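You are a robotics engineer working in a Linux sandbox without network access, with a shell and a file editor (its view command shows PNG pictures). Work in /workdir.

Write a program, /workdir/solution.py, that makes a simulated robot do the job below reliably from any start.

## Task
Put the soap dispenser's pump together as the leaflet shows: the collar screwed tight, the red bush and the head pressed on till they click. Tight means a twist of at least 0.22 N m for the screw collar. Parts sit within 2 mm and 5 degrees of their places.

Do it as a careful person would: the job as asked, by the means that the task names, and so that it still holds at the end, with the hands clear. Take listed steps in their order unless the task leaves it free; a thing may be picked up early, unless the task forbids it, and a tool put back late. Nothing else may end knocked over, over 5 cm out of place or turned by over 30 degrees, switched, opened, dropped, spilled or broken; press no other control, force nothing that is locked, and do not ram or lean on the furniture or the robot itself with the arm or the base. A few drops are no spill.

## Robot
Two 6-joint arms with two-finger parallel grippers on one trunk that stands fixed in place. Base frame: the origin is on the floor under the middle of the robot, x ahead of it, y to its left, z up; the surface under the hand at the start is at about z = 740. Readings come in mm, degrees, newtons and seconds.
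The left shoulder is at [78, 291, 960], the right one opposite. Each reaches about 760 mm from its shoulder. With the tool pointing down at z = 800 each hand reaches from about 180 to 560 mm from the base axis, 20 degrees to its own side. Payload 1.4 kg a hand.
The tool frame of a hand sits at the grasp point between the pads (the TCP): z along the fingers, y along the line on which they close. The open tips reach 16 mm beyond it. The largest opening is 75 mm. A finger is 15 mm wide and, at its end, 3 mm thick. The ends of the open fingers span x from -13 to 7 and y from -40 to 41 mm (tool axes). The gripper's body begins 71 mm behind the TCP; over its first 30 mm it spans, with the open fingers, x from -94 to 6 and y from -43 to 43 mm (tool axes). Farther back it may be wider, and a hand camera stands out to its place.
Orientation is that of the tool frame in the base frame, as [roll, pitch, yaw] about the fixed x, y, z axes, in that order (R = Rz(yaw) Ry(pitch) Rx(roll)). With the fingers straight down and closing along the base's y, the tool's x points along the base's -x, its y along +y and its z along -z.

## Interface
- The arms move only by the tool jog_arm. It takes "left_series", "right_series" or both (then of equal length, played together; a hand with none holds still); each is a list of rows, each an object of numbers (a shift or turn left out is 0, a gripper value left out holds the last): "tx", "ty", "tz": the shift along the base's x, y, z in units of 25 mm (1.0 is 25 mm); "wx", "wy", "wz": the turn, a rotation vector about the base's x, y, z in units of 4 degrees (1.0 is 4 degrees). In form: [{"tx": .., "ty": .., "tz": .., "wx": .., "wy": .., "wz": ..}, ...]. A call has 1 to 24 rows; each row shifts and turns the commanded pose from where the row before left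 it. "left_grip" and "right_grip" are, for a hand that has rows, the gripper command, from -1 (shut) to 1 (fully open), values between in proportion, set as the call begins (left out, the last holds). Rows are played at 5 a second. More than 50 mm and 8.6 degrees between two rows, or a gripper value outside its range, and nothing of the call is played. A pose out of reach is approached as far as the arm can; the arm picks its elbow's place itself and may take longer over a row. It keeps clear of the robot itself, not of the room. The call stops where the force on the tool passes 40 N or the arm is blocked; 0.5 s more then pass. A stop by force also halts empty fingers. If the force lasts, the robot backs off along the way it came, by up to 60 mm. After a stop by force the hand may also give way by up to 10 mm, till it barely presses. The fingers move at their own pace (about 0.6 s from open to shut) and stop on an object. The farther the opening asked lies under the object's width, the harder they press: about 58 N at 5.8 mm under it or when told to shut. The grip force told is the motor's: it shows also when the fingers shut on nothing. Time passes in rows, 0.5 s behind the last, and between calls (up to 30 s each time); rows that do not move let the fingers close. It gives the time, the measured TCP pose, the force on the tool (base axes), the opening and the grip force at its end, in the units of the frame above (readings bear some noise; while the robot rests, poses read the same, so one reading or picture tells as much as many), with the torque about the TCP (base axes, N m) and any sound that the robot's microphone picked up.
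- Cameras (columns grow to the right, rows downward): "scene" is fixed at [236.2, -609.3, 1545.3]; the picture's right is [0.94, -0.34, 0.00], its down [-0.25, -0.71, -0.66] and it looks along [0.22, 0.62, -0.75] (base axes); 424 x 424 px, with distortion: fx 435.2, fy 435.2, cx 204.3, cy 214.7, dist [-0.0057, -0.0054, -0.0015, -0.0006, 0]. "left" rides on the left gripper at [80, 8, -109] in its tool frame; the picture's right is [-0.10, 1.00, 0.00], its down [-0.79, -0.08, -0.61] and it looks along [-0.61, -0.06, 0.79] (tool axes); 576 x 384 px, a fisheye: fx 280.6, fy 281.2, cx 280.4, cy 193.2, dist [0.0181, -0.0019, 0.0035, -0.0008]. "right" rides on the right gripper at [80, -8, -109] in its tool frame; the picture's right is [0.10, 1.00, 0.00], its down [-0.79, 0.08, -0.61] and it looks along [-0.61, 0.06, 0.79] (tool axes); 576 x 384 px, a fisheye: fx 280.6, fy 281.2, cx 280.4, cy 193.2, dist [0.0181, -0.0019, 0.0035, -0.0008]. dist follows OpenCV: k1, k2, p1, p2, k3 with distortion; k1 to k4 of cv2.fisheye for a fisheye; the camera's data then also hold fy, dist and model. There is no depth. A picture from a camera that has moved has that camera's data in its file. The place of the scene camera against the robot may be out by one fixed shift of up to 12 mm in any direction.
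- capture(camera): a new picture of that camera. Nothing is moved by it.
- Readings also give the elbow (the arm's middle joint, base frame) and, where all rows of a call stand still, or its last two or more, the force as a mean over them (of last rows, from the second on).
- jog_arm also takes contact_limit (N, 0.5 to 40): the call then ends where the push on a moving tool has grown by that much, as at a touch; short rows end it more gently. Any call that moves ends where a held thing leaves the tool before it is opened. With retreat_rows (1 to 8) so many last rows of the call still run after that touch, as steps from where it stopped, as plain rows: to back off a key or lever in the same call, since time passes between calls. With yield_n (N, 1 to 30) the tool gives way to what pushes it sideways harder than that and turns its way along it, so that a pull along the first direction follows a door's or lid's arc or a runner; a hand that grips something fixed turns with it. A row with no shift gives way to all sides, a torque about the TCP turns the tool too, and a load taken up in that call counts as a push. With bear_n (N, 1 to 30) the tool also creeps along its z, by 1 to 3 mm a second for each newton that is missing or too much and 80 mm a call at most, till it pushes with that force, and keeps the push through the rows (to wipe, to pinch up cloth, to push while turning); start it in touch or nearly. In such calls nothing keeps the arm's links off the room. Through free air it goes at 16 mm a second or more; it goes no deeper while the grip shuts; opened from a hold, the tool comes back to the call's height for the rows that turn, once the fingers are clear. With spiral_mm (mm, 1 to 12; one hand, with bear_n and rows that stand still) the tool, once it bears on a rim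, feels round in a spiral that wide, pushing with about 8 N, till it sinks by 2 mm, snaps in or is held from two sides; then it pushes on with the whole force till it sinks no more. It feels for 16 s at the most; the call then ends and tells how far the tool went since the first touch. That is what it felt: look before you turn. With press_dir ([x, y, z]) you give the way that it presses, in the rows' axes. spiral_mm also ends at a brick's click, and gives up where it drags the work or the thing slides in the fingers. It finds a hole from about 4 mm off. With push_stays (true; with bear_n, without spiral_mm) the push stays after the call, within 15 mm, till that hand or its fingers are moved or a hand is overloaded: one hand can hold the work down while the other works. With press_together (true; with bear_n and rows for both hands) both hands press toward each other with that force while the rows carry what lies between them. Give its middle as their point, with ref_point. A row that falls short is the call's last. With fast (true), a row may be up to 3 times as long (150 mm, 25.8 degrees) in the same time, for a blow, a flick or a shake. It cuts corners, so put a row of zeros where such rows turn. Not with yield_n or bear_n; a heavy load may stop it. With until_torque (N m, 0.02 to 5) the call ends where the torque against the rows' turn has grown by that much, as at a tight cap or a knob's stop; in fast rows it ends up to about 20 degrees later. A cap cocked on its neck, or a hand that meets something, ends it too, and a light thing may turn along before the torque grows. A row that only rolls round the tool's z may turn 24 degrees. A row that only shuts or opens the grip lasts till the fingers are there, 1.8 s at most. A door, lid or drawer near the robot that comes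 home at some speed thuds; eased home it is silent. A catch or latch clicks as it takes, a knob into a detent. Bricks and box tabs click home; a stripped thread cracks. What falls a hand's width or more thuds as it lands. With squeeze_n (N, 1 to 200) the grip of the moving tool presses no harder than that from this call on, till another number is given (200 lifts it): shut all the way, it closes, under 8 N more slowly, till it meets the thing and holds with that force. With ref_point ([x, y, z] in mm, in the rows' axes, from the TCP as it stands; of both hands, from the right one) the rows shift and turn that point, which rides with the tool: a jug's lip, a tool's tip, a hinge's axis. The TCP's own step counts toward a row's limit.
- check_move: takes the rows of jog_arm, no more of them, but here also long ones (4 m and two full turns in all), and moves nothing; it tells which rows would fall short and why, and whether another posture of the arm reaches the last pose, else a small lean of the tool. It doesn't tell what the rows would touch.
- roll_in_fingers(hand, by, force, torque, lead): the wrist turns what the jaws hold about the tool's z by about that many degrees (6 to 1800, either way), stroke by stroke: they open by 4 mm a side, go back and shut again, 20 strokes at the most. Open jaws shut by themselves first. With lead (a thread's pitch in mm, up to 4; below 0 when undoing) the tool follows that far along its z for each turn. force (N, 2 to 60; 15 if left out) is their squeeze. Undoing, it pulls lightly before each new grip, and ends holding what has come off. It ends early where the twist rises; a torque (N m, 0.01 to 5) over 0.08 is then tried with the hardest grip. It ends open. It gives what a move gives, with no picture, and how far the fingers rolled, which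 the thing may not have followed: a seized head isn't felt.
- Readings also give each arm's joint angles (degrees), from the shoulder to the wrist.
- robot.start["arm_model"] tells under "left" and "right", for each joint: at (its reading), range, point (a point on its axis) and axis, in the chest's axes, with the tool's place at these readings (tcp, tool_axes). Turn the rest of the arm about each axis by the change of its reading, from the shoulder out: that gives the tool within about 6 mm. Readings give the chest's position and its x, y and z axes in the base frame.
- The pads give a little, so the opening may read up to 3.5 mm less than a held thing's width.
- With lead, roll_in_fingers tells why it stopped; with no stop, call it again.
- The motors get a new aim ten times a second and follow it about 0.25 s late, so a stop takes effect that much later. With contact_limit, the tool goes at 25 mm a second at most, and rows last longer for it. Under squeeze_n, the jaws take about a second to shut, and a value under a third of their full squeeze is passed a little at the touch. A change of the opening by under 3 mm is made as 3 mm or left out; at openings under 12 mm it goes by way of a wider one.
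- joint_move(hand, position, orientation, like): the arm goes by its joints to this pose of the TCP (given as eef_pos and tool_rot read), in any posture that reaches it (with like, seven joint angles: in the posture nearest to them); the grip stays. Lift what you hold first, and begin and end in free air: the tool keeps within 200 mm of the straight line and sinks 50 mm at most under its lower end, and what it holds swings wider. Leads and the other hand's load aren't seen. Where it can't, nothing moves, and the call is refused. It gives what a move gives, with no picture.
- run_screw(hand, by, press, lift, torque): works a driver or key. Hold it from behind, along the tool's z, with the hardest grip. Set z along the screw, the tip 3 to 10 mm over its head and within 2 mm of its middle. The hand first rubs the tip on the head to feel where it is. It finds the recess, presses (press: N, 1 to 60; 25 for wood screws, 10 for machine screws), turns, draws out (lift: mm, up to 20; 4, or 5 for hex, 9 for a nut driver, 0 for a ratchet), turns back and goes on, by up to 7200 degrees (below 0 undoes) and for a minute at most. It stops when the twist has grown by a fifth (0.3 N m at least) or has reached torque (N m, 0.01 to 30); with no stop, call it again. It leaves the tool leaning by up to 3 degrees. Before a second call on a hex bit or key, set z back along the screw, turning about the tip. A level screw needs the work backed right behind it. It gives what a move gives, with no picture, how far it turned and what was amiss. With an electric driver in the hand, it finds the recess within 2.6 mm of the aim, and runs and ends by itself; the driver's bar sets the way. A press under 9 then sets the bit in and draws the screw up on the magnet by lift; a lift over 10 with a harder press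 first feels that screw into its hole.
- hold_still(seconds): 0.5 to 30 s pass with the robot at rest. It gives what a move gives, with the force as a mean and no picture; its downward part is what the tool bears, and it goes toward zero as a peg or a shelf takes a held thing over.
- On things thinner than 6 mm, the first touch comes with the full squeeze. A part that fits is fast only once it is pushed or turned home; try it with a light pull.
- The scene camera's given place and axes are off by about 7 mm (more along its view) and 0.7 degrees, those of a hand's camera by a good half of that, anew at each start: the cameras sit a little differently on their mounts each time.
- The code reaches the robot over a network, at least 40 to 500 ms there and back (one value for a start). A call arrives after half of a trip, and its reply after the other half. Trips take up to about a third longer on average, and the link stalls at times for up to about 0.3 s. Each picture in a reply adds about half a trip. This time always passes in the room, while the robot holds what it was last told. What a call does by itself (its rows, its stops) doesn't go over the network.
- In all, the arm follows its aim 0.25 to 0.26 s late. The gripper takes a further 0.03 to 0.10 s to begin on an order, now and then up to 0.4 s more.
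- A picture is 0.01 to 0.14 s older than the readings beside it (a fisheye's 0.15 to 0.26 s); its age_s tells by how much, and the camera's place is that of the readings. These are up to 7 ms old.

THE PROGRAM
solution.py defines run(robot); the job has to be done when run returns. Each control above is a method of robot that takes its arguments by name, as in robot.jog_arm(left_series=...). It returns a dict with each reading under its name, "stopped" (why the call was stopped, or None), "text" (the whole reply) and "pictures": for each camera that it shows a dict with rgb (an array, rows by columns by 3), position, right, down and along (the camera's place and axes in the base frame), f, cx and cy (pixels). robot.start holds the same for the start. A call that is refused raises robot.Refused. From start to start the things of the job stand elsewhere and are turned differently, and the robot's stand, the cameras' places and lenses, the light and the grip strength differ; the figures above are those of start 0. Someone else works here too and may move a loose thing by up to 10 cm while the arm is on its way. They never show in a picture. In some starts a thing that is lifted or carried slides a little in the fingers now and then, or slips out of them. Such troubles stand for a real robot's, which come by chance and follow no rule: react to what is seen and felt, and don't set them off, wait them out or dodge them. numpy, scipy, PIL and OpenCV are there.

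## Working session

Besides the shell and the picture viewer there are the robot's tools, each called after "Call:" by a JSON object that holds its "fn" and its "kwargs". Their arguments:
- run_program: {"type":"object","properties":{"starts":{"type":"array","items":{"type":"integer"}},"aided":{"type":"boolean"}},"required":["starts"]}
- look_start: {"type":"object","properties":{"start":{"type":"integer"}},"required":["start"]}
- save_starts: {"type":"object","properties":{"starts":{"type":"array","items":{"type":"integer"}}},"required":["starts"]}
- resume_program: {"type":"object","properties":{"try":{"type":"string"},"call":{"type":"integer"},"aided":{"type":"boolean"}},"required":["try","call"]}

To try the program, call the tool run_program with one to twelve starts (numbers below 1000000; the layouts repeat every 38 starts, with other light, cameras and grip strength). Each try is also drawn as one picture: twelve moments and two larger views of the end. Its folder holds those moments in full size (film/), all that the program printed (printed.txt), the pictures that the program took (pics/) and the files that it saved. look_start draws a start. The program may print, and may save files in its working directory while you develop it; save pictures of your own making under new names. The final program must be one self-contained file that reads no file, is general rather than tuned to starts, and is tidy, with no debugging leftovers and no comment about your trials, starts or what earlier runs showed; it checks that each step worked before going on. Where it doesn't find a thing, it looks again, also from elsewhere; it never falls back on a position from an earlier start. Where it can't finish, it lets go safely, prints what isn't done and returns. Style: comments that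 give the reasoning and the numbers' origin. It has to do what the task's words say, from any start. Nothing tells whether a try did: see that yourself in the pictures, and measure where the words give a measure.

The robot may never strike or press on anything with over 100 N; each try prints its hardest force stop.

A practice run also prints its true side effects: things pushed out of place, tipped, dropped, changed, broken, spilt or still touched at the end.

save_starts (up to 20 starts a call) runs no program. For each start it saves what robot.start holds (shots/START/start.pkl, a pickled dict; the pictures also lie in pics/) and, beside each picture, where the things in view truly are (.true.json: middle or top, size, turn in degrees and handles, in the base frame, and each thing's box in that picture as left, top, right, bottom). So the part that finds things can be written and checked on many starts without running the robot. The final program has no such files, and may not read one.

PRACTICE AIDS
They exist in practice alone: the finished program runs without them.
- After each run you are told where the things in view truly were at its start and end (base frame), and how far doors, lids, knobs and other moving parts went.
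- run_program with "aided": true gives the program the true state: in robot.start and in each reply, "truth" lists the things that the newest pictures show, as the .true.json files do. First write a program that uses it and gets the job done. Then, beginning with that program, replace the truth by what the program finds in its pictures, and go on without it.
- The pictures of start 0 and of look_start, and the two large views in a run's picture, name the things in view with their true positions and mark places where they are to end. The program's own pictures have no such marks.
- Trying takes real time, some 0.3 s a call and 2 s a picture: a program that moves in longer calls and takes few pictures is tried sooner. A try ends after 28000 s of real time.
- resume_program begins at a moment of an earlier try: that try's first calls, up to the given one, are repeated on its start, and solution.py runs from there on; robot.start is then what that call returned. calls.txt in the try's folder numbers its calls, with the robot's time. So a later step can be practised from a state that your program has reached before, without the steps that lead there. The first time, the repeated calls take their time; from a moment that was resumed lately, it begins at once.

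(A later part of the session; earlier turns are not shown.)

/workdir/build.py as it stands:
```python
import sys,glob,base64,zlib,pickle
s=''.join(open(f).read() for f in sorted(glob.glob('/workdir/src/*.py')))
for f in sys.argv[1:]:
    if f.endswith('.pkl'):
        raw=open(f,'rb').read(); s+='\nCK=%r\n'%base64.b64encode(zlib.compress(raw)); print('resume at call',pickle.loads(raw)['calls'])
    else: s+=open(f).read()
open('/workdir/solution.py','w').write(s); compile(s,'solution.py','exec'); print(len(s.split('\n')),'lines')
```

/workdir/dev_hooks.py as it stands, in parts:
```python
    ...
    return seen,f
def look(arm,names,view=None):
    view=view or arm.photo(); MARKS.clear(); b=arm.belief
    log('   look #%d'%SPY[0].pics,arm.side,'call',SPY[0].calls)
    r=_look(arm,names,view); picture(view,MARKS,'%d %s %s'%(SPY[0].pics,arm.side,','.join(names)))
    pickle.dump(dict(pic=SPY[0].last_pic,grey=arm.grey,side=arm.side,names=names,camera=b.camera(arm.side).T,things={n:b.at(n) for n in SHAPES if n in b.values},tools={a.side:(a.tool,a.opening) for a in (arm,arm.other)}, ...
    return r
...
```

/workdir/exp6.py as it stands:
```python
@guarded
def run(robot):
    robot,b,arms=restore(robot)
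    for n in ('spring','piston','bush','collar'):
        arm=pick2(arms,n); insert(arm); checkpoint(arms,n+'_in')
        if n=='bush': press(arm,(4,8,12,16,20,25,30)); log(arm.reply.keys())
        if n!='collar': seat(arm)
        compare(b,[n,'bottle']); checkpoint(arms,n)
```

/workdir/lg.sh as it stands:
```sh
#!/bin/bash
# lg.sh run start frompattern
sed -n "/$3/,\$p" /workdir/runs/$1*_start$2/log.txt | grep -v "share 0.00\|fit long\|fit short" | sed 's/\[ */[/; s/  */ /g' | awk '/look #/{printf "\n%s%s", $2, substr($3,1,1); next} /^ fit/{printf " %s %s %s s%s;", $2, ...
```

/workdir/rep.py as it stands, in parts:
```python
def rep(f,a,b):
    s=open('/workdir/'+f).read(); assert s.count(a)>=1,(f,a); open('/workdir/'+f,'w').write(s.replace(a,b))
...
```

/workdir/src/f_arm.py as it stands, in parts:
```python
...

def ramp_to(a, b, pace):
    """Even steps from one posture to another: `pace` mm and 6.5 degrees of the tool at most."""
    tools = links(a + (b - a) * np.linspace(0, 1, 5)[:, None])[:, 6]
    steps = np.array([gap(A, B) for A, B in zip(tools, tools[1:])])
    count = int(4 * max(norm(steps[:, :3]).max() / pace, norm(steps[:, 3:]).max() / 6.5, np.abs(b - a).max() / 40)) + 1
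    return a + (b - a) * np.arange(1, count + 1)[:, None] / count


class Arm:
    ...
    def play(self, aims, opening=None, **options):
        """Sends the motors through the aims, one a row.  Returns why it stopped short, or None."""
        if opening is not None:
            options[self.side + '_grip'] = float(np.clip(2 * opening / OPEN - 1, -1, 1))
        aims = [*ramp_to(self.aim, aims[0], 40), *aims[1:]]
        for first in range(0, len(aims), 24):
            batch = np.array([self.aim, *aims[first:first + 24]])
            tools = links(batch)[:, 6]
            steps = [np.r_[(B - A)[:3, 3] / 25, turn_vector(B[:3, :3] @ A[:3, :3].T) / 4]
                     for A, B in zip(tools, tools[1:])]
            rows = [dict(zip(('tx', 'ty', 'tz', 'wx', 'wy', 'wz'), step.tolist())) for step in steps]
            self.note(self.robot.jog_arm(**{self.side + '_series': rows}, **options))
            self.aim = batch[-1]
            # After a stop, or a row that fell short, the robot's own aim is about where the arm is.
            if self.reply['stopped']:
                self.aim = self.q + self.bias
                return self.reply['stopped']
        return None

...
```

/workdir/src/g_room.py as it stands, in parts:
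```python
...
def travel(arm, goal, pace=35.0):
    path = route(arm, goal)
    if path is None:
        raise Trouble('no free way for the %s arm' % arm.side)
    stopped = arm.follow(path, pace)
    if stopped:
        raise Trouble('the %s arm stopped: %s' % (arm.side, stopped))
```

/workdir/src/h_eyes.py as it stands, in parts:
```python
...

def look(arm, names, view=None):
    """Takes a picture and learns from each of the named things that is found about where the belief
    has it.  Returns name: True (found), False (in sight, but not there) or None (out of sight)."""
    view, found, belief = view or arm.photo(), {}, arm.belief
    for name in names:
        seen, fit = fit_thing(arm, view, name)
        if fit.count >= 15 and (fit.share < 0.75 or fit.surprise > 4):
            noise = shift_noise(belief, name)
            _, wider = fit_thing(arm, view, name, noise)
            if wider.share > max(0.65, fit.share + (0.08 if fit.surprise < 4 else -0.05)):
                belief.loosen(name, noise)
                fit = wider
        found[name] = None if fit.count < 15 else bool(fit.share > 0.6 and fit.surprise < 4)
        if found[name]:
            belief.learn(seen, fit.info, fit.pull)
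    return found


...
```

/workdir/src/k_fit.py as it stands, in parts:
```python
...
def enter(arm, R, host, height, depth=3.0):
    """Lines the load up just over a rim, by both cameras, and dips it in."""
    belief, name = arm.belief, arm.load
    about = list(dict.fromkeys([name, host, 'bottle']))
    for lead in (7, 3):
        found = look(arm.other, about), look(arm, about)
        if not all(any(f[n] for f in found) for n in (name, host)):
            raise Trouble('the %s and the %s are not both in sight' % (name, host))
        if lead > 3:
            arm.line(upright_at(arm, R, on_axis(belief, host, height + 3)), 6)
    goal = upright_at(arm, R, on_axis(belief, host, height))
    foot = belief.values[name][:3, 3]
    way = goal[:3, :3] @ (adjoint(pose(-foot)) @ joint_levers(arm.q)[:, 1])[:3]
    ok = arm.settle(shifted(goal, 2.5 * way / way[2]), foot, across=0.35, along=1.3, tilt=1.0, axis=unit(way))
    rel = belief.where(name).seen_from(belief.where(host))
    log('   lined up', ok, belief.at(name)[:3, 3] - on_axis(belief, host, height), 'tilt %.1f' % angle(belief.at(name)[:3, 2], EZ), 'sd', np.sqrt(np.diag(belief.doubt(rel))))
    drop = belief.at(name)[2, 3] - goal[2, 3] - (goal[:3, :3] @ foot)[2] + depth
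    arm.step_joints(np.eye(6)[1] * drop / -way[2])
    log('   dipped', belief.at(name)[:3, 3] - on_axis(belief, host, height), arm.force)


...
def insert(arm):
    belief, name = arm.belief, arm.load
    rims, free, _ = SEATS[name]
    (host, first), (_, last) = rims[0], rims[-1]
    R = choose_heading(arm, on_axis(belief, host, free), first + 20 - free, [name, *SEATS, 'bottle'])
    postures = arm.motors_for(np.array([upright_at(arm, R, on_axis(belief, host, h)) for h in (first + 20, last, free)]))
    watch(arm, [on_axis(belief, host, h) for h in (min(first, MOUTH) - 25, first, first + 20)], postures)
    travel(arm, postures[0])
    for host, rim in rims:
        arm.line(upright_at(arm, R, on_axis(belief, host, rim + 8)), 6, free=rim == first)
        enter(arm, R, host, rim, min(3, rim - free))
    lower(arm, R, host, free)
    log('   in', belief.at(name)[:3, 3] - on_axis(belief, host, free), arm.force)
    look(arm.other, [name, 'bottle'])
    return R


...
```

Call:
{"fn": "resume_program", "kwargs": {"try": "020_start16", "call": 167, "aided": true}}

```text
start 16: the program ran to its end; ended at 280 s after 23 calls; force stops 0; side effects: pump spring is still touched; picture: runs/023_start16/film.png
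truly, at the start (base frame, mm): soap dispenser middle [532.0, 15.0, 811.0], turned -86.0 degrees; seal ring middle [415.0, -35.0, 745.0], turned -110.0 degrees; pump barrel middle [460.0, 367.0, 780.0], turned 98.0 degrees; dip tube middle [460.0, -398.0, 789.0], turned -90.0 degrees; valve ball middle [367.0, 272.0, 746.0], turned 18.0 degrees; pump spring middle [534.0, -378.0, 758.0], turned -132.0 degrees; pump piston middle [461.0, -334.0, 785.0], turned -90.0 degrees; guide bush middle [366.0, -207.0, 747.0], turned -112.0 degrees; screw collar middle [498.0, -209.0, 763.0], turned 11.0 degrees; pump head middle [378.0, 24.0, 753.0], turned -91.0 degrees; drying board middle [455.0, 200.0, 771.0], turned -90.0 degrees; drying board middle [461.0, -270.0, 777.0], turned -90.0 degrees
truly, at the end (base frame, mm): soap dispenser middle [309.0, -12.0, 811.0], turned -74.0 degrees; seal ring middle [308.0, -12.0, 881.0], turned -96.0 degrees; pump barrel middle [308.0, -12.0, 858.0], turned 24.0 degrees; pump spring middle [312.0, -9.0, 919.0], turned -83.0 degrees; pump piston middle [460.0, -334.0, 785.0], turned -90.0 degrees; guide bush middle [366.0, -207.0, 747.0], turned -112.0 degrees; screw collar middle [498.0, -209.0, 763.0], turned 11.0 degrees; pump head middle [378.0, 24.0, 753.0], turned -91.0 degrees; drying board middle [455.0, 200.0, 771.0], turned -90.0 degrees; drying board middle [461.0, -270.0, 777.0], turned -90.0 degrees
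FAILED     return self._answer()
           ~~~~~~~~~~~~^^
Refused: row 3 steps farther than a row can; nothing moved
```

```bash
cd /workdir; export OMP_NUM_THREADS=1; ./lg.sh 023 16 "^pick" | head -50
```

```text
pick spring right opening 31 pitch 10
#61r spring 68 1.53 s0.7;
#62r spring 79 1.72 s0.7;
#63r spring 86 1.28 s0.8;
 at grip True [-0.11 -0.01 0.58 -0.04 0.23 0.22]
 shut 16.0 6.9
#64r spring 86 1.21 s1.4;
 in hand [-0.4 -0.35 -1.22 0. 1.1 -0.18] 16.0
#65l spring 47 0.85 s1.4; barrel 130 0.90 s1.4; bottle 213 0.91 s2.4;
#66r spring 87 0.69 s0.6; spring* 98 1.00 s2.6; barrel 167 0.96 s1.1; bottle 336 0.82 s3.6;
#67l spring 47 0.43 s1.6; spring* 44 0.77 s1.9; barrel 125 0.93 s0.5; bottle 217 0.90 s1.7;
#68r spring 86 1.12 s2.6; barrel 202 0.96 s2.0; bottle 212 0.80 s2.5;
Traceback (most recent call last):
 File "solution.py", line 1537, in run
 try: f(robot)
 ~^^^^^^^
 File "solution.py", line 1570, in run
 arm=pick2(arms,n); insert(arm); checkpoint(arms,n+'_in')
 ~~~~~~^^^^^
 File "solution.py", line 1414, in insert
 enter(arm, R, host, rim, min(3, rim - free))
 ~~~~~^^^^^^^^^^^^^^^^^^^^^^^^^^^^^^^^^^^^^^^
 File "solution.py", line 1380, in enter
 ok = arm.settle(shifted(goal, 2.5 * way / way[2]), foot, across=0.35, along=1.3, tilt=1.0, axis=unit(way))
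 File "solution.py", line 900, in settle
 self.step_joints(best[1])
 ~~~~~~~~~~~~~~~~^^^^^^^^^
 File "solution.py", line 875, in step_joints
 self.play([(self.aim + aim) / 2, aim])
 ~~~~~~~~~^^^^^^^^^^^^^^^^^^^^^^^^^^^^^
 File "solution.py", line 1506, in play
 r=_play(self,aims,opening,**o)
 File "solution.py", line 823, in play
 self.note(self.robot.jog_arm(**{self.side + '_series': rows}, **options))
 ~~~~~~~~~~~~~~~~~~^^^^^^^^^^^^^^^^^^^^^^^^^^^^^^^^^^^^^^^^^^^^
 File "solution.py", line 1468, in call
 r=getattr(s.robot,n)(**k); s.calls+=1; s.take(r)
Refused: row 3 steps farther than a row can; nothing moved

time 30.4546639919281 calls 189 cpu 5.754621991
```

```bash
cd /workdir; export OMP_NUM_THREADS=1; cat > tmp/ed.py <<'E'
import sys; sys.path.insert(0,'/workdir')
from rep import *
rep('src/f_arm.py',"aims = [*ramp_to(self.aim, aims[0], 40), *aims[1:]]","aims = [q for a, b in zip([self.aim, *aims], aims) for q in ramp_to(a, b, 44, 7.5)]")
rep('src/f_arm.py',"def ramp_to(a, b, pace):","def ramp_to(a, b, pace, turning=6.5):")
rep('src/f_arm.py',"`pace` mm and 6.5 degrees","`pace` mm and `turning` degrees")
rep('src/f_arm.py',".max() / 6.5, np.abs(b - a).max() / 40",".max() / turning, np.abs(b - a).max() / 40")
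rep('src/h_eyes.py',"def look(arm, names, view=None):","def look(arm, names, view=None, steady=()):")
rep('src/h_eyes.py',"if fit.count >= 15 and (fit.share","if name not in steady and fit.count >= 15 and (fit.share")
rep('dev_hooks.py',"def look(arm,names,view=None):","def look(arm,names,view=None,steady=()):")
rep('dev_hooks.py',"_look(arm,names,view)","_look(arm,names,view,steady)")
rep('src/k_fit.py',"found = look(arm.other, about), look(arm, about)","found = [look(eye, about, steady=['spring']) for eye in (arm.other, arm)]")
rep('src/k_fit.py',"first + 20 - free","first + 32 - free")
rep('src/k_fit.py',"(first + 20, last, free)","(first + 32, last, free)")
rep('src/k_fit.py',"    travel(arm, postures[0])\n","    travel(arm, postures[0])\n    look(arm, [name])\n")
rep('src/k_fit.py',"look(arm.other, [name, 'bottle'])","look(arm.other, [name, 'bottle'], steady=['spring'])")
rep('src/k_fit.py',"    look(arm.other, about)\n    look(arm, about)\n","    look(arm.other, about, steady=['spring'])\n    look(arm, about, steady=['spring'])\n")
E
python3 tmp/ed.py; python3 build.py dev_hooks.py dev_setup.py runs/020_start16/ck_ball.pkl exp6.py
```

```text
resume at call 167
1575 lines
```

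Call:
{"fn": "resume_program", "kwargs": {"try": "020_start16", "call": 167, "aided": true}}

```text
start 16: the program ran to its end; ended at 281 s after 24 calls; force stops 0; side effects: pump spring is still touched; picture: runs/024_start16/film.png
truly, at the start (base frame, mm): soap dispenser middle [532.0, 15.0, 811.0], turned -86.0 degrees; seal ring middle [415.0, -35.0, 745.0], turned -110.0 degrees; pump barrel middle [460.0, 367.0, 780.0], turned 98.0 degrees; dip tube middle [460.0, -398.0, 789.0], turned -90.0 degrees; valve ball middle [367.0, 272.0, 746.0], turned 18.0 degrees; pump spring middle [534.0, -378.0, 758.0], turned -132.0 degrees; pump piston middle [461.0, -334.0, 785.0], turned -90.0 degrees; guide bush middle [366.0, -207.0, 747.0], turned -112.0 degrees; screw collar middle [498.0, -209.0, 763.0], turned 11.0 degrees; pump head middle [378.0, 24.0, 753.0], turned -91.0 degrees; drying board middle [455.0, 200.0, 771.0], turned -90.0 degrees; drying board middle [461.0, -270.0, 777.0], turned -90.0 degrees
truly, at the end (base frame, mm): soap dispenser middle [309.0, -12.0, 811.0], turned -74.0 degrees; seal ring middle [308.0, -12.0, 881.0], turned -96.0 degrees; pump barrel middle [308.0, -12.0, 858.0], turned 24.0 degrees; pump spring middle [310.0, -12.0, 916.0], turned -79.0 degrees; pump piston middle [460.0, -334.0, 785.0], turned -90.0 degrees; guide bush middle [366.0, -207.0, 747.0], turned -112.0 degrees; screw collar middle [498.0, -209.0, 763.0], turned 11.0 degrees; pump head middle [378.0, 24.0, 753.0], turned -91.0 degrees; drying board middle [455.0, 200.0, 771.0], turned -90.0 degrees; drying board middle [461.0, -270.0, 777.0], turned -90.0 degrees
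FAILED in insert
    lower(arm, R, host, free)
    ~~~~~^^^^^^^^^^^^^^^^^^^^
  File "solution.py", line 1401, in lower
    raise Trouble('the %s is stuck' % arm.load)
<run_path>.Trouble: the spring is stuck
```

```bash
cd /workdir && ls && wc -l src/*.py dev_*.py exp*.py
```

```text
build.py
dev_hooks.py
dev_setup.py
exp1.py
exp2.py
exp3.py
exp4.py
exp5.py
exp6.py
lg.sh
ovm.py
pics
rep.py
runs
shots
solution.py
src
start0
tmp
tools_dev.py
tools_fake.py
tools_mont.py
tools_plot.py
tools_shape.py
tools_truth.py
v0.py
x0.py
zoom.py
   81 src/a_geometry.py
  167 src/b_solids.py
   64 src/c_parts.py
  220 src/d_view.py
  198 src/e_belief.py
  178 src/f_arm.py
  149 src/g_room.py
  106 src/h_eyes.py
  165 src/j_hands.py
  118 src/k_fit.py
   64 dev_hooks.py
   54 dev_setup.py
   28 exp1.py
   16 exp2.py
   18 exp3.py
   55 exp4.py
   21 exp5.py
    8 exp6.py
 1710 total
```

```bash
cd /workdir && cat src/a_geometry.py src/b_solids.py src/c_parts.py
```

```text
import copy

import cv2
import numpy as np
from scipy.spatial import ConvexHull
from scipy.spatial.distance import cdist

# ======================================================================================
# Geometry.  Millimetres and degrees throughout; a pose is a 4 x 4 matrix.
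# ======================================================================================

EX, EY, EZ = np.eye(3)


def norm(v):
    return np.linalg.norm(v, axis=-1)


def unit(v):
    return v / (norm(v)[..., None] + 1e-12)


def turn(vector):
    """Rotation matrix of a rotation vector."""
    return cv2.Rodrigues(np.radians(np.asarray(vector, float)))[0]


def turn_vector(R):
    """Rotation vector of a rotation matrix (OpenCV's own rounds small turns to zero)."""
    sine = np.array([R[2, 1] - R[1, 2], R[0, 2] - R[2, 0], R[1, 0] - R[0, 1]]) / 2
    cosine = (np.trace(R) - 1) / 2
    if cosine < -0.9:
        return np.degrees(cv2.Rodrigues(np.ascontiguousarray(R))[0].ravel())
    return unit(sine) * np.degrees(np.arctan2(norm(sine), cosine))


def angle(a, b):
    return np.degrees(np.arctan2(norm(np.cross(a, b)), np.sum(a * b, -1)))


def swing(a, b):
    """The least rotation that takes direction a to direction b."""
    axis = np.cross(a, b)
    if norm(axis) < 1e-9:
        axis = np.cross(a, EX if abs(a[0]) < 0.9 else EY)
    return turn(unit(axis) * angle(a, b))


def pose(place=(0, 0, 0), R=np.eye(3)):
    T = np.eye(4)
    T[:3, :3], T[:3, 3] = R, place
    return T


def inverse(T):
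    return pose(-T[:3, :3].T @ T[:3, 3], T[:3, :3].T)


def carry(T, points):
    return np.asarray(points, float) @ T[:3, :3].T + T[:3, 3]


def nudge(T, step):
    """T after a small step (shift, rotation vector) in its own axes."""
    return T @ pose(step[:3], turn(step[3:]))


def gap(A, B):
    """The step that nudges A to B."""
    D = inverse(A) @ B
    return np.r_[D[:3, 3], turn_vector(D[:3, :3])]


def shifted(T, shift):
    return pose(shift) @ T


def slopes(function, size, h=1e-3):
    """Jacobian at zero of a function of `size` numbers."""
    at_zero = function(np.zeros(size))
    return np.array([function(h * e) - at_zero for e in np.eye(size)]).T / h


# ======================================================================================
# Solids: what a body of known shape looks like from a given eye, and what it hides.
# ======================================================================================

# An outline is a table with one row per point: its place, the edge's direction, the way
# out of the body (zero on a crease, which has the body on both sides), and the length of
# edge that the point stands for.
PLACE, ALONG, OUTWARD, LENGTH = slice(0, 3), slice(3, 6), slice(6, 9), 9
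SKIN = 0.3          # a sight line has to go this deep into a body to count as blocked


class Solid:
    """Subclasses give `edges` (place, direction, the two face normals, length, convexity), and
    a ball that holds the body (`middle`, `extent`)."""

    def sharp_outline(self, eye):
        place, along, first, second, length, convex = self.edges
        sight = eye - place
        faces = np.sum(first * sight, 1) > 0, np.sum(second * sight, 1) > 0
        rim = (faces[0] ^ faces[1]) & convex
        crease = faces[0] & faces[1] & (np.sum(first * second, 1) < 0.8)
        return np.c_[place, along, (first + second) * rim[:, None], length][rim | crease]

    def outline(self, eye):
        return self.sharp_outline(eye)


class Round(Solid):
    """A body turned about z.  The profile (radius, height) runs counter-clockwise."""

    CELLS = 8       # cells per mm of the table that says what lies inside

    def __init__(self, colour, profile, at=(0, 0, 0)):
        self.colour, self.at = colour, np.array(at, float)
        self.profile = V = np.array(profile, float)
        self.sides = np.roll(V, -1, 0) - V
        self.normals = unit(self.sides[:, ::-1] * [1, -1])
        self.low, self.high, self.radius = V[:, 1].min(), V[:, 1].max(), V[:, 0].max()
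        rows = []
        for i, (r, z) in enumerate(V):
            count = int(2 * np.pi * r / 0.6)
            a = (np.arange(count) + 0.5) * 2 * np.pi / max(count, 1)
            out, one = np.c_[np.cos(a), np.sin(a), 0 * a], np.ones(count)
            m, n = self.normals[i - 1], self.normals[i]
            rows.append((self.at + r * out + z * EZ, np.cross(EZ, out), m[0] * out + m[1] * EZ,
                         n[0] * out + n[1] * EZ, 0.6 * one, (m[0] * n[1] > m[1] * n[0]) & (one > 0)))
        self.edges = [np.concatenate(column) for column in zip(*rows)]
        self.middle = self.at + (self.low + self.high) / 2 * EZ
        self.extent = np.hypot(self.radius, (self.high - self.low) / 2)
        cells = np.zeros((int((self.high - self.low + 2) * self.CELLS),
                          int((self.radius + 1) * self.CELLS)), np.uint8)
        corners = (V - [0, self.low - 1]) * self.CELLS * 16
        cv2.fillPoly(cells, [corners.round().astype(np.int32)], 1, shift=4)
        self.cells = cv2.erode(cells, np.ones((2 * round(SKIN * self.CELLS) + 1,) * 2, np.uint8)) > 0

    def outline(self, eye):
        """The sharp edges, and the two lines where the sight grazes each outer wall."""
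        rows = [self.sharp_outline(eye)]
        e = eye - self.at
        for (r, z), side, n in zip(self.profile, self.sides, self.normals):
            cosine = (r - n[1] * (e[2] - z) / n[0]) / (norm(e[:2]) + 1e-9) if n[0] > 1e-3 else 2
            if abs(cosine) >= 1:
                continue
            count = max(1, int(norm(side) / 0.6))
            share = (np.arange(count)[:, None] + 0.5) / count
            for a in np.arctan2(e[1], e[0]) + np.arccos(cosine) * np.array([1, -1]):
                out = np.array([np.cos(a), np.sin(a), 0])
                along = side[0] * out + side[1] * EZ
                rest = np.r_[unit(along), n[0] * out + n[1] * EZ, norm(side) / count]
                rows.append(np.c_[self.at + r * out + z * EZ + share * along, np.tile(rest, (count, 1))])
        return np.vstack(rows)

    def blocks(self, points, eye):
        """Which of the points this body hides: the sight lines are walked through its hull."""
        P, D = points - self.at, unit(eye - points)
        a, b = np.sum(D[:, :2] ** 2, 1) + 1e-9, np.sum(P[:, :2] * D[:, :2], 1)
        root = np.sqrt(np.maximum(b * b - a * (np.sum(P[:, :2] ** 2, 1) - self.radius ** 2), 0))
        ends = np.sort((np.array([[self.low], [self.high]]) - P[:, 2]) / (D[:, 2] + 1e-9), 0)
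        near = np.maximum(np.maximum((-b - root) / a, ends[0]), 0)
        far = np.minimum(np.minimum((root - b) / a, ends[1]), norm(eye - points))
        hit = far > near
        if hit.any():
            span = (far - near)[hit]
            steps = near[hit, None] + span[:, None] * np.linspace(0, 1, int(span.max() / 0.8) + 3)
            Q = P[hit, None] + D[hit, None] * steps[..., None]
            i = ((Q[..., 2] - self.low + 1) * self.CELLS + 0.5).astype(int)
            j = (np.hypot(Q[..., 0], Q[..., 1]) * self.CELLS + 0.5).astype(int)
            hit[hit] = self.cells[i, j].any(1)
        return hit

    def distance(self, points):
        P = points - self.at
        d = np.c_[norm(P[:, :2]), P[:, 2]][:, None] - self.profile
        share = np.clip(np.sum(d * self.sides, 2) / np.sum(self.sides ** 2, 1), 0, 1)
        return norm(d - share[..., None] * self.sides).min(1)


class Block(Solid):
    """The convex hull of some corners."""

    def __init__(self, colour, corners, spacing=1.0):
        self.colour, self.corners = colour, np.array(corners, float)
        self.middle = self.corners.mean(0)
        self.extent = norm(self.corners - self.middle).max()
        hull = ConvexHull(self.corners)
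        self.planes = np.unique(hull.equations.round(6), axis=0)
        rows = []
        for i, (triangle, neighbours) in enumerate(zip(hull.simplices, hull.neighbors)):
            for k, j in enumerate(neighbours):
                first, second = hull.equations[[i, j], :3]
                if i < j and first @ second < 0.9999:
                    a, b = self.corners[np.delete(triangle, k)]
                    count = max(1, int(norm(b - a) / spacing))
                    share = (np.arange(count)[:, None] + 0.5) / count
                    rest = unit(b - a), first, second, norm(b - a) / count, True
                    rows.append([a + share * (b - a)] + [np.repeat([v], count, 0) for v in rest])
        self.edges = [np.concatenate(column) for column in zip(*rows)]

    def blocks(self, points, eye):
        start = points @ self.planes[:, :3].T + self.planes[:, 3] + SKIN
        end = self.planes[:, :3] @ eye + self.planes[:, 3] + SKIN
        crossing = start / (start - end + 1e-12)
        enters = np.where(start > 0, np.where(end > 0, 2, crossing), 0).max(1)
        leaves = np.where((start <= 0) & (end > 0), crossing, 1).min(1)
        return enters < leaves

    def distance(self, points):
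        return (points @ self.planes[:, :3].T + self.planes[:, 3]).max(-1)


class Squashed(Solid):
    """A soft solid, flattened along its y to a share of its width."""

    def __init__(self, solid, share):
        self.solid, self.scale = solid, np.array([1, share, 1])
        self.colour, self.middle, self.extent = solid.colour, solid.middle, solid.extent

    def outline(self, eye):
        rows = self.solid.outline(eye / self.scale)
        return rows * np.r_[self.scale, self.scale, 1 / self.scale, 1]

    def blocks(self, points, eye):
        return self.solid.blocks(points / self.scale, eye / self.scale)


def box(colour, xs, ys, zs, spacing=1.0):
    return Block(colour, [(x, y, z) for x in xs for y in ys for z in zs], spacing)


def cup(colour, outer, inner, low, high, at=(0, 0, 0)):
    return Round(colour, [(inner, low), (outer, low), (outer, high), (inner, high)], at)


def hidden(points, eye, bodies):
    """Which points the bodies [(solids, pose)] hide from the eye."""
    out = np.zeros(len(points), bool)
    for solids, T in bodies:
        back = inverse(T)
        P, e = carry(back, points), carry(back, eye)
        sight = unit(P - e)
        for solid in solids:
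            near = ~out & (norm(np.cross(sight, solid.middle - e)) < solid.extent)
            if near.any():
                out[near] = solid.blocks(P[near], e)
    return out


# ======================================================================================
# The things of the job.
# ======================================================================================
DIM = dict(
    ring=dict(R=16.4, H=9.9, zf=5.9, rs=12.9, c=0.8, zc=2., ri=11.3),
    barrel=dict(R=16, H=80.2, r=10.8, ri=8.75, z1=68.7, z2=71.8, c=2.1, zc=4.),
    tube=dict(R=8.1, H=70, z=60, r=3, ri=6.5),
    ball=dict(R=6),
    spring=dict(R=8.0, H=36),
    piston=dict(R=8.0, H=66.8, z=12.1, r=4.7, c=.3, ct=1.0),
    bush=dict(R=10.6, H=15, z=5.8, rs=8.2, ri=5.2, c=.6),
    collar=dict(R=20.6, H=22.5, ri=11.7, t=2.1),
    head=dict(R=15.9, H=24.5, z=15.3, zc=11.7, r=8, L=41.2, w0=6.6, w1=3.55, a0=17.8, a1=17.4, b0=22.8, b1=22.6),
    bottle=dict(R=30, H=142, z1=105.7, z2=124.2, r=16.5, ri=13.25, l1=34.2, l2=89.2, c=2.),
    long=dict(L=160, W=44.2, rs=7, rp=11.8, hp=20, rr=16.3, hr=19.6, rg=5.3, hg=25.6),
    short=dict(L=128, W=44.2, rb=13.7, ra=5, ha=18, rg=4.4, hg=31.4, rh=11.3, hh=20),
)
def make(name, **over):
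    p = type('P', (), {**DIM[name], **over})
    if name == 'ring':
        return [Round('orange', [(p.ri, 0), (p.rs - p.c, 0), (p.rs, p.zc), (p.rs, p.zf), (p.R, p.zf), (p.R, p.H), (p.ri, p.H)])]
    if name == 'barrel':
        return [Round('white', [(4, 0), (p.r - p.c, 0), (p.r, p.zc), (p.r, p.z1), (p.R, p.z1), (p.R, p.z2), (p.r, p.z2), (p.r, p.H), (p.ri, p.H), (p.ri, 6), (4, 2)])]
    if name == 'tube':
        return [Round('yellow', [(0, 0), (p.r, 0), (p.r, p.z), (p.R, p.z), (p.R, p.H), (p.ri, p.H), (2, p.H - 6), (0, p.H - 6)])]
    if name == 'ball':
        return [Round('blue', [(p.R * np.sin(a), p.R * (1 - np.cos(a))) for a in np.linspace(0, np.pi, 19)])]
    if name == 'spring':
        return [Round('steel', [(0, 0), (p.R, 0), (p.R, p.H), (0, p.H)])]
    if name == 'piston':
        return [Round('grey', [(0, 0), (p.R - p.c, 0), (p.R, p.c), (p.R, p.z - p.c), (p.R - p.c, p.z), (p.r, p.z), (p.r, p.H - p.ct), (p.r - p.ct, p.H), (0, p.H)])]
    if name == 'bush':
        return [Round('crimson', [(p.ri + 1, 0), (p.rs - p.c, 0), (p.rs, p.c), (p.rs, p.z), (p.R, p.z), (p.R, p.H), (p.ri, p.H), (p.ri, 1)])]
    if name == 'collar':
        return [Round('teal', [(17.5, 0), (p.R, 0), (p.R, p.H), (p.ri, p.H), (p.ri, p.H - p.t), (17.5, p.H - p.t)])]
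    if name == 'head':
        return [Round('teal', [(5, 0), (p.r, 0), (p.r, p.zc), (p.R, p.z), (p.R, p.H), (0, p.H), (0, 12), (5, 12)]),
                Block('teal', [(y, s * w, z) for s in (1, -1) for w, y, z in ((p.w0, 13, p.a0), (p.w0, 13, p.b0), (p.w1, p.L, p.a1), (p.w1, p.L, p.b1))])]
    if name == 'bottle':
        return [Round('green', [(0, 0), (p.R - p.c, 0), (p.R, p.c), (p.R, p.l1), (0, p.l1)]),
                Round('teal', [(0, p.l1), (p.R + .1, p.l1), (p.R + .1, p.l2), (0, p.l2)]),
                Round('green', [(0, p.l2), (p.R, p.l2), (p.R, p.z1), (p.r, p.z2), (p.r, p.H), (p.ri, p.H), (p.ri, 100), (0, 100)])]
    if name == 'long':
        return [box('wood', (-p.L, p.L), (-p.W, p.W), (0, 12), 2), cup('wood', p.rs, 4, 12, 74, (128, 0, 0)), cup('wood', p.rp, p.rp - 2.5, 12, p.hp, (64, 0, 0)),
                cup('wood', p.rr, p.rr - 2.5, 12, p.hr), cup('wood', p.rg, 0, 12, p.hg, (-64, 0, 0))]
    if name == 'short':
        return [box('wood', (-p.L, p.L), (-p.W, p.W), (0, 12), 2), cup('wood', p.rb, p.rb - 2.5, 12, 62, (-96, 0, 0)), cup('wood', p.ra, p.ra - 2, 12, p.ha, (-32, 0, 0)),
                cup('wood', p.rg, 0, 12, p.hg, (32, 0, 0)), cup('wood', p.rh, p.rh - 2.5, 12, p.hh, (96, 0, 0))]
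SHAPES = {name: make(name) for name in DIM}
SHAPES['leaflet'] = [Block('white', [(x, y, z) for y in (-210, 210) for x, z in ((0, 0), (193, 0), (133, 265))], 4)]


def gripper(opening):
    """The fingers (a tip and a root each) and, last, the body behind them, in the tool's frame.
    A section gives z, the edge towards the camera and the far edge (x), inner and outer face (y)."""
    sections = [(15.1, 6.9, -5.9, -0.1, 2.6), (-12.9, 7.9, -29.6, 0.7, 6.8), (-58, 9.5, -67.8, 2.1, 23.7)]
    rings = [[(near, inner, z), (near, outer, z), (far, inner, z), (far, inner + 2, z)]
             for z, near, far, inner, outer in sections]
    fingers = [Block('black', (np.array(a + b) + [0, opening / 2, 0]) * [1, side, 1])
               for a, b in zip(rings, rings[1:]) for side in (1, -1)]
    reach = max(45, opening / 2 + 26)
    return fingers + [box('black', (-94, 11), (-reach, reach), (-130, -53), 20)]
```

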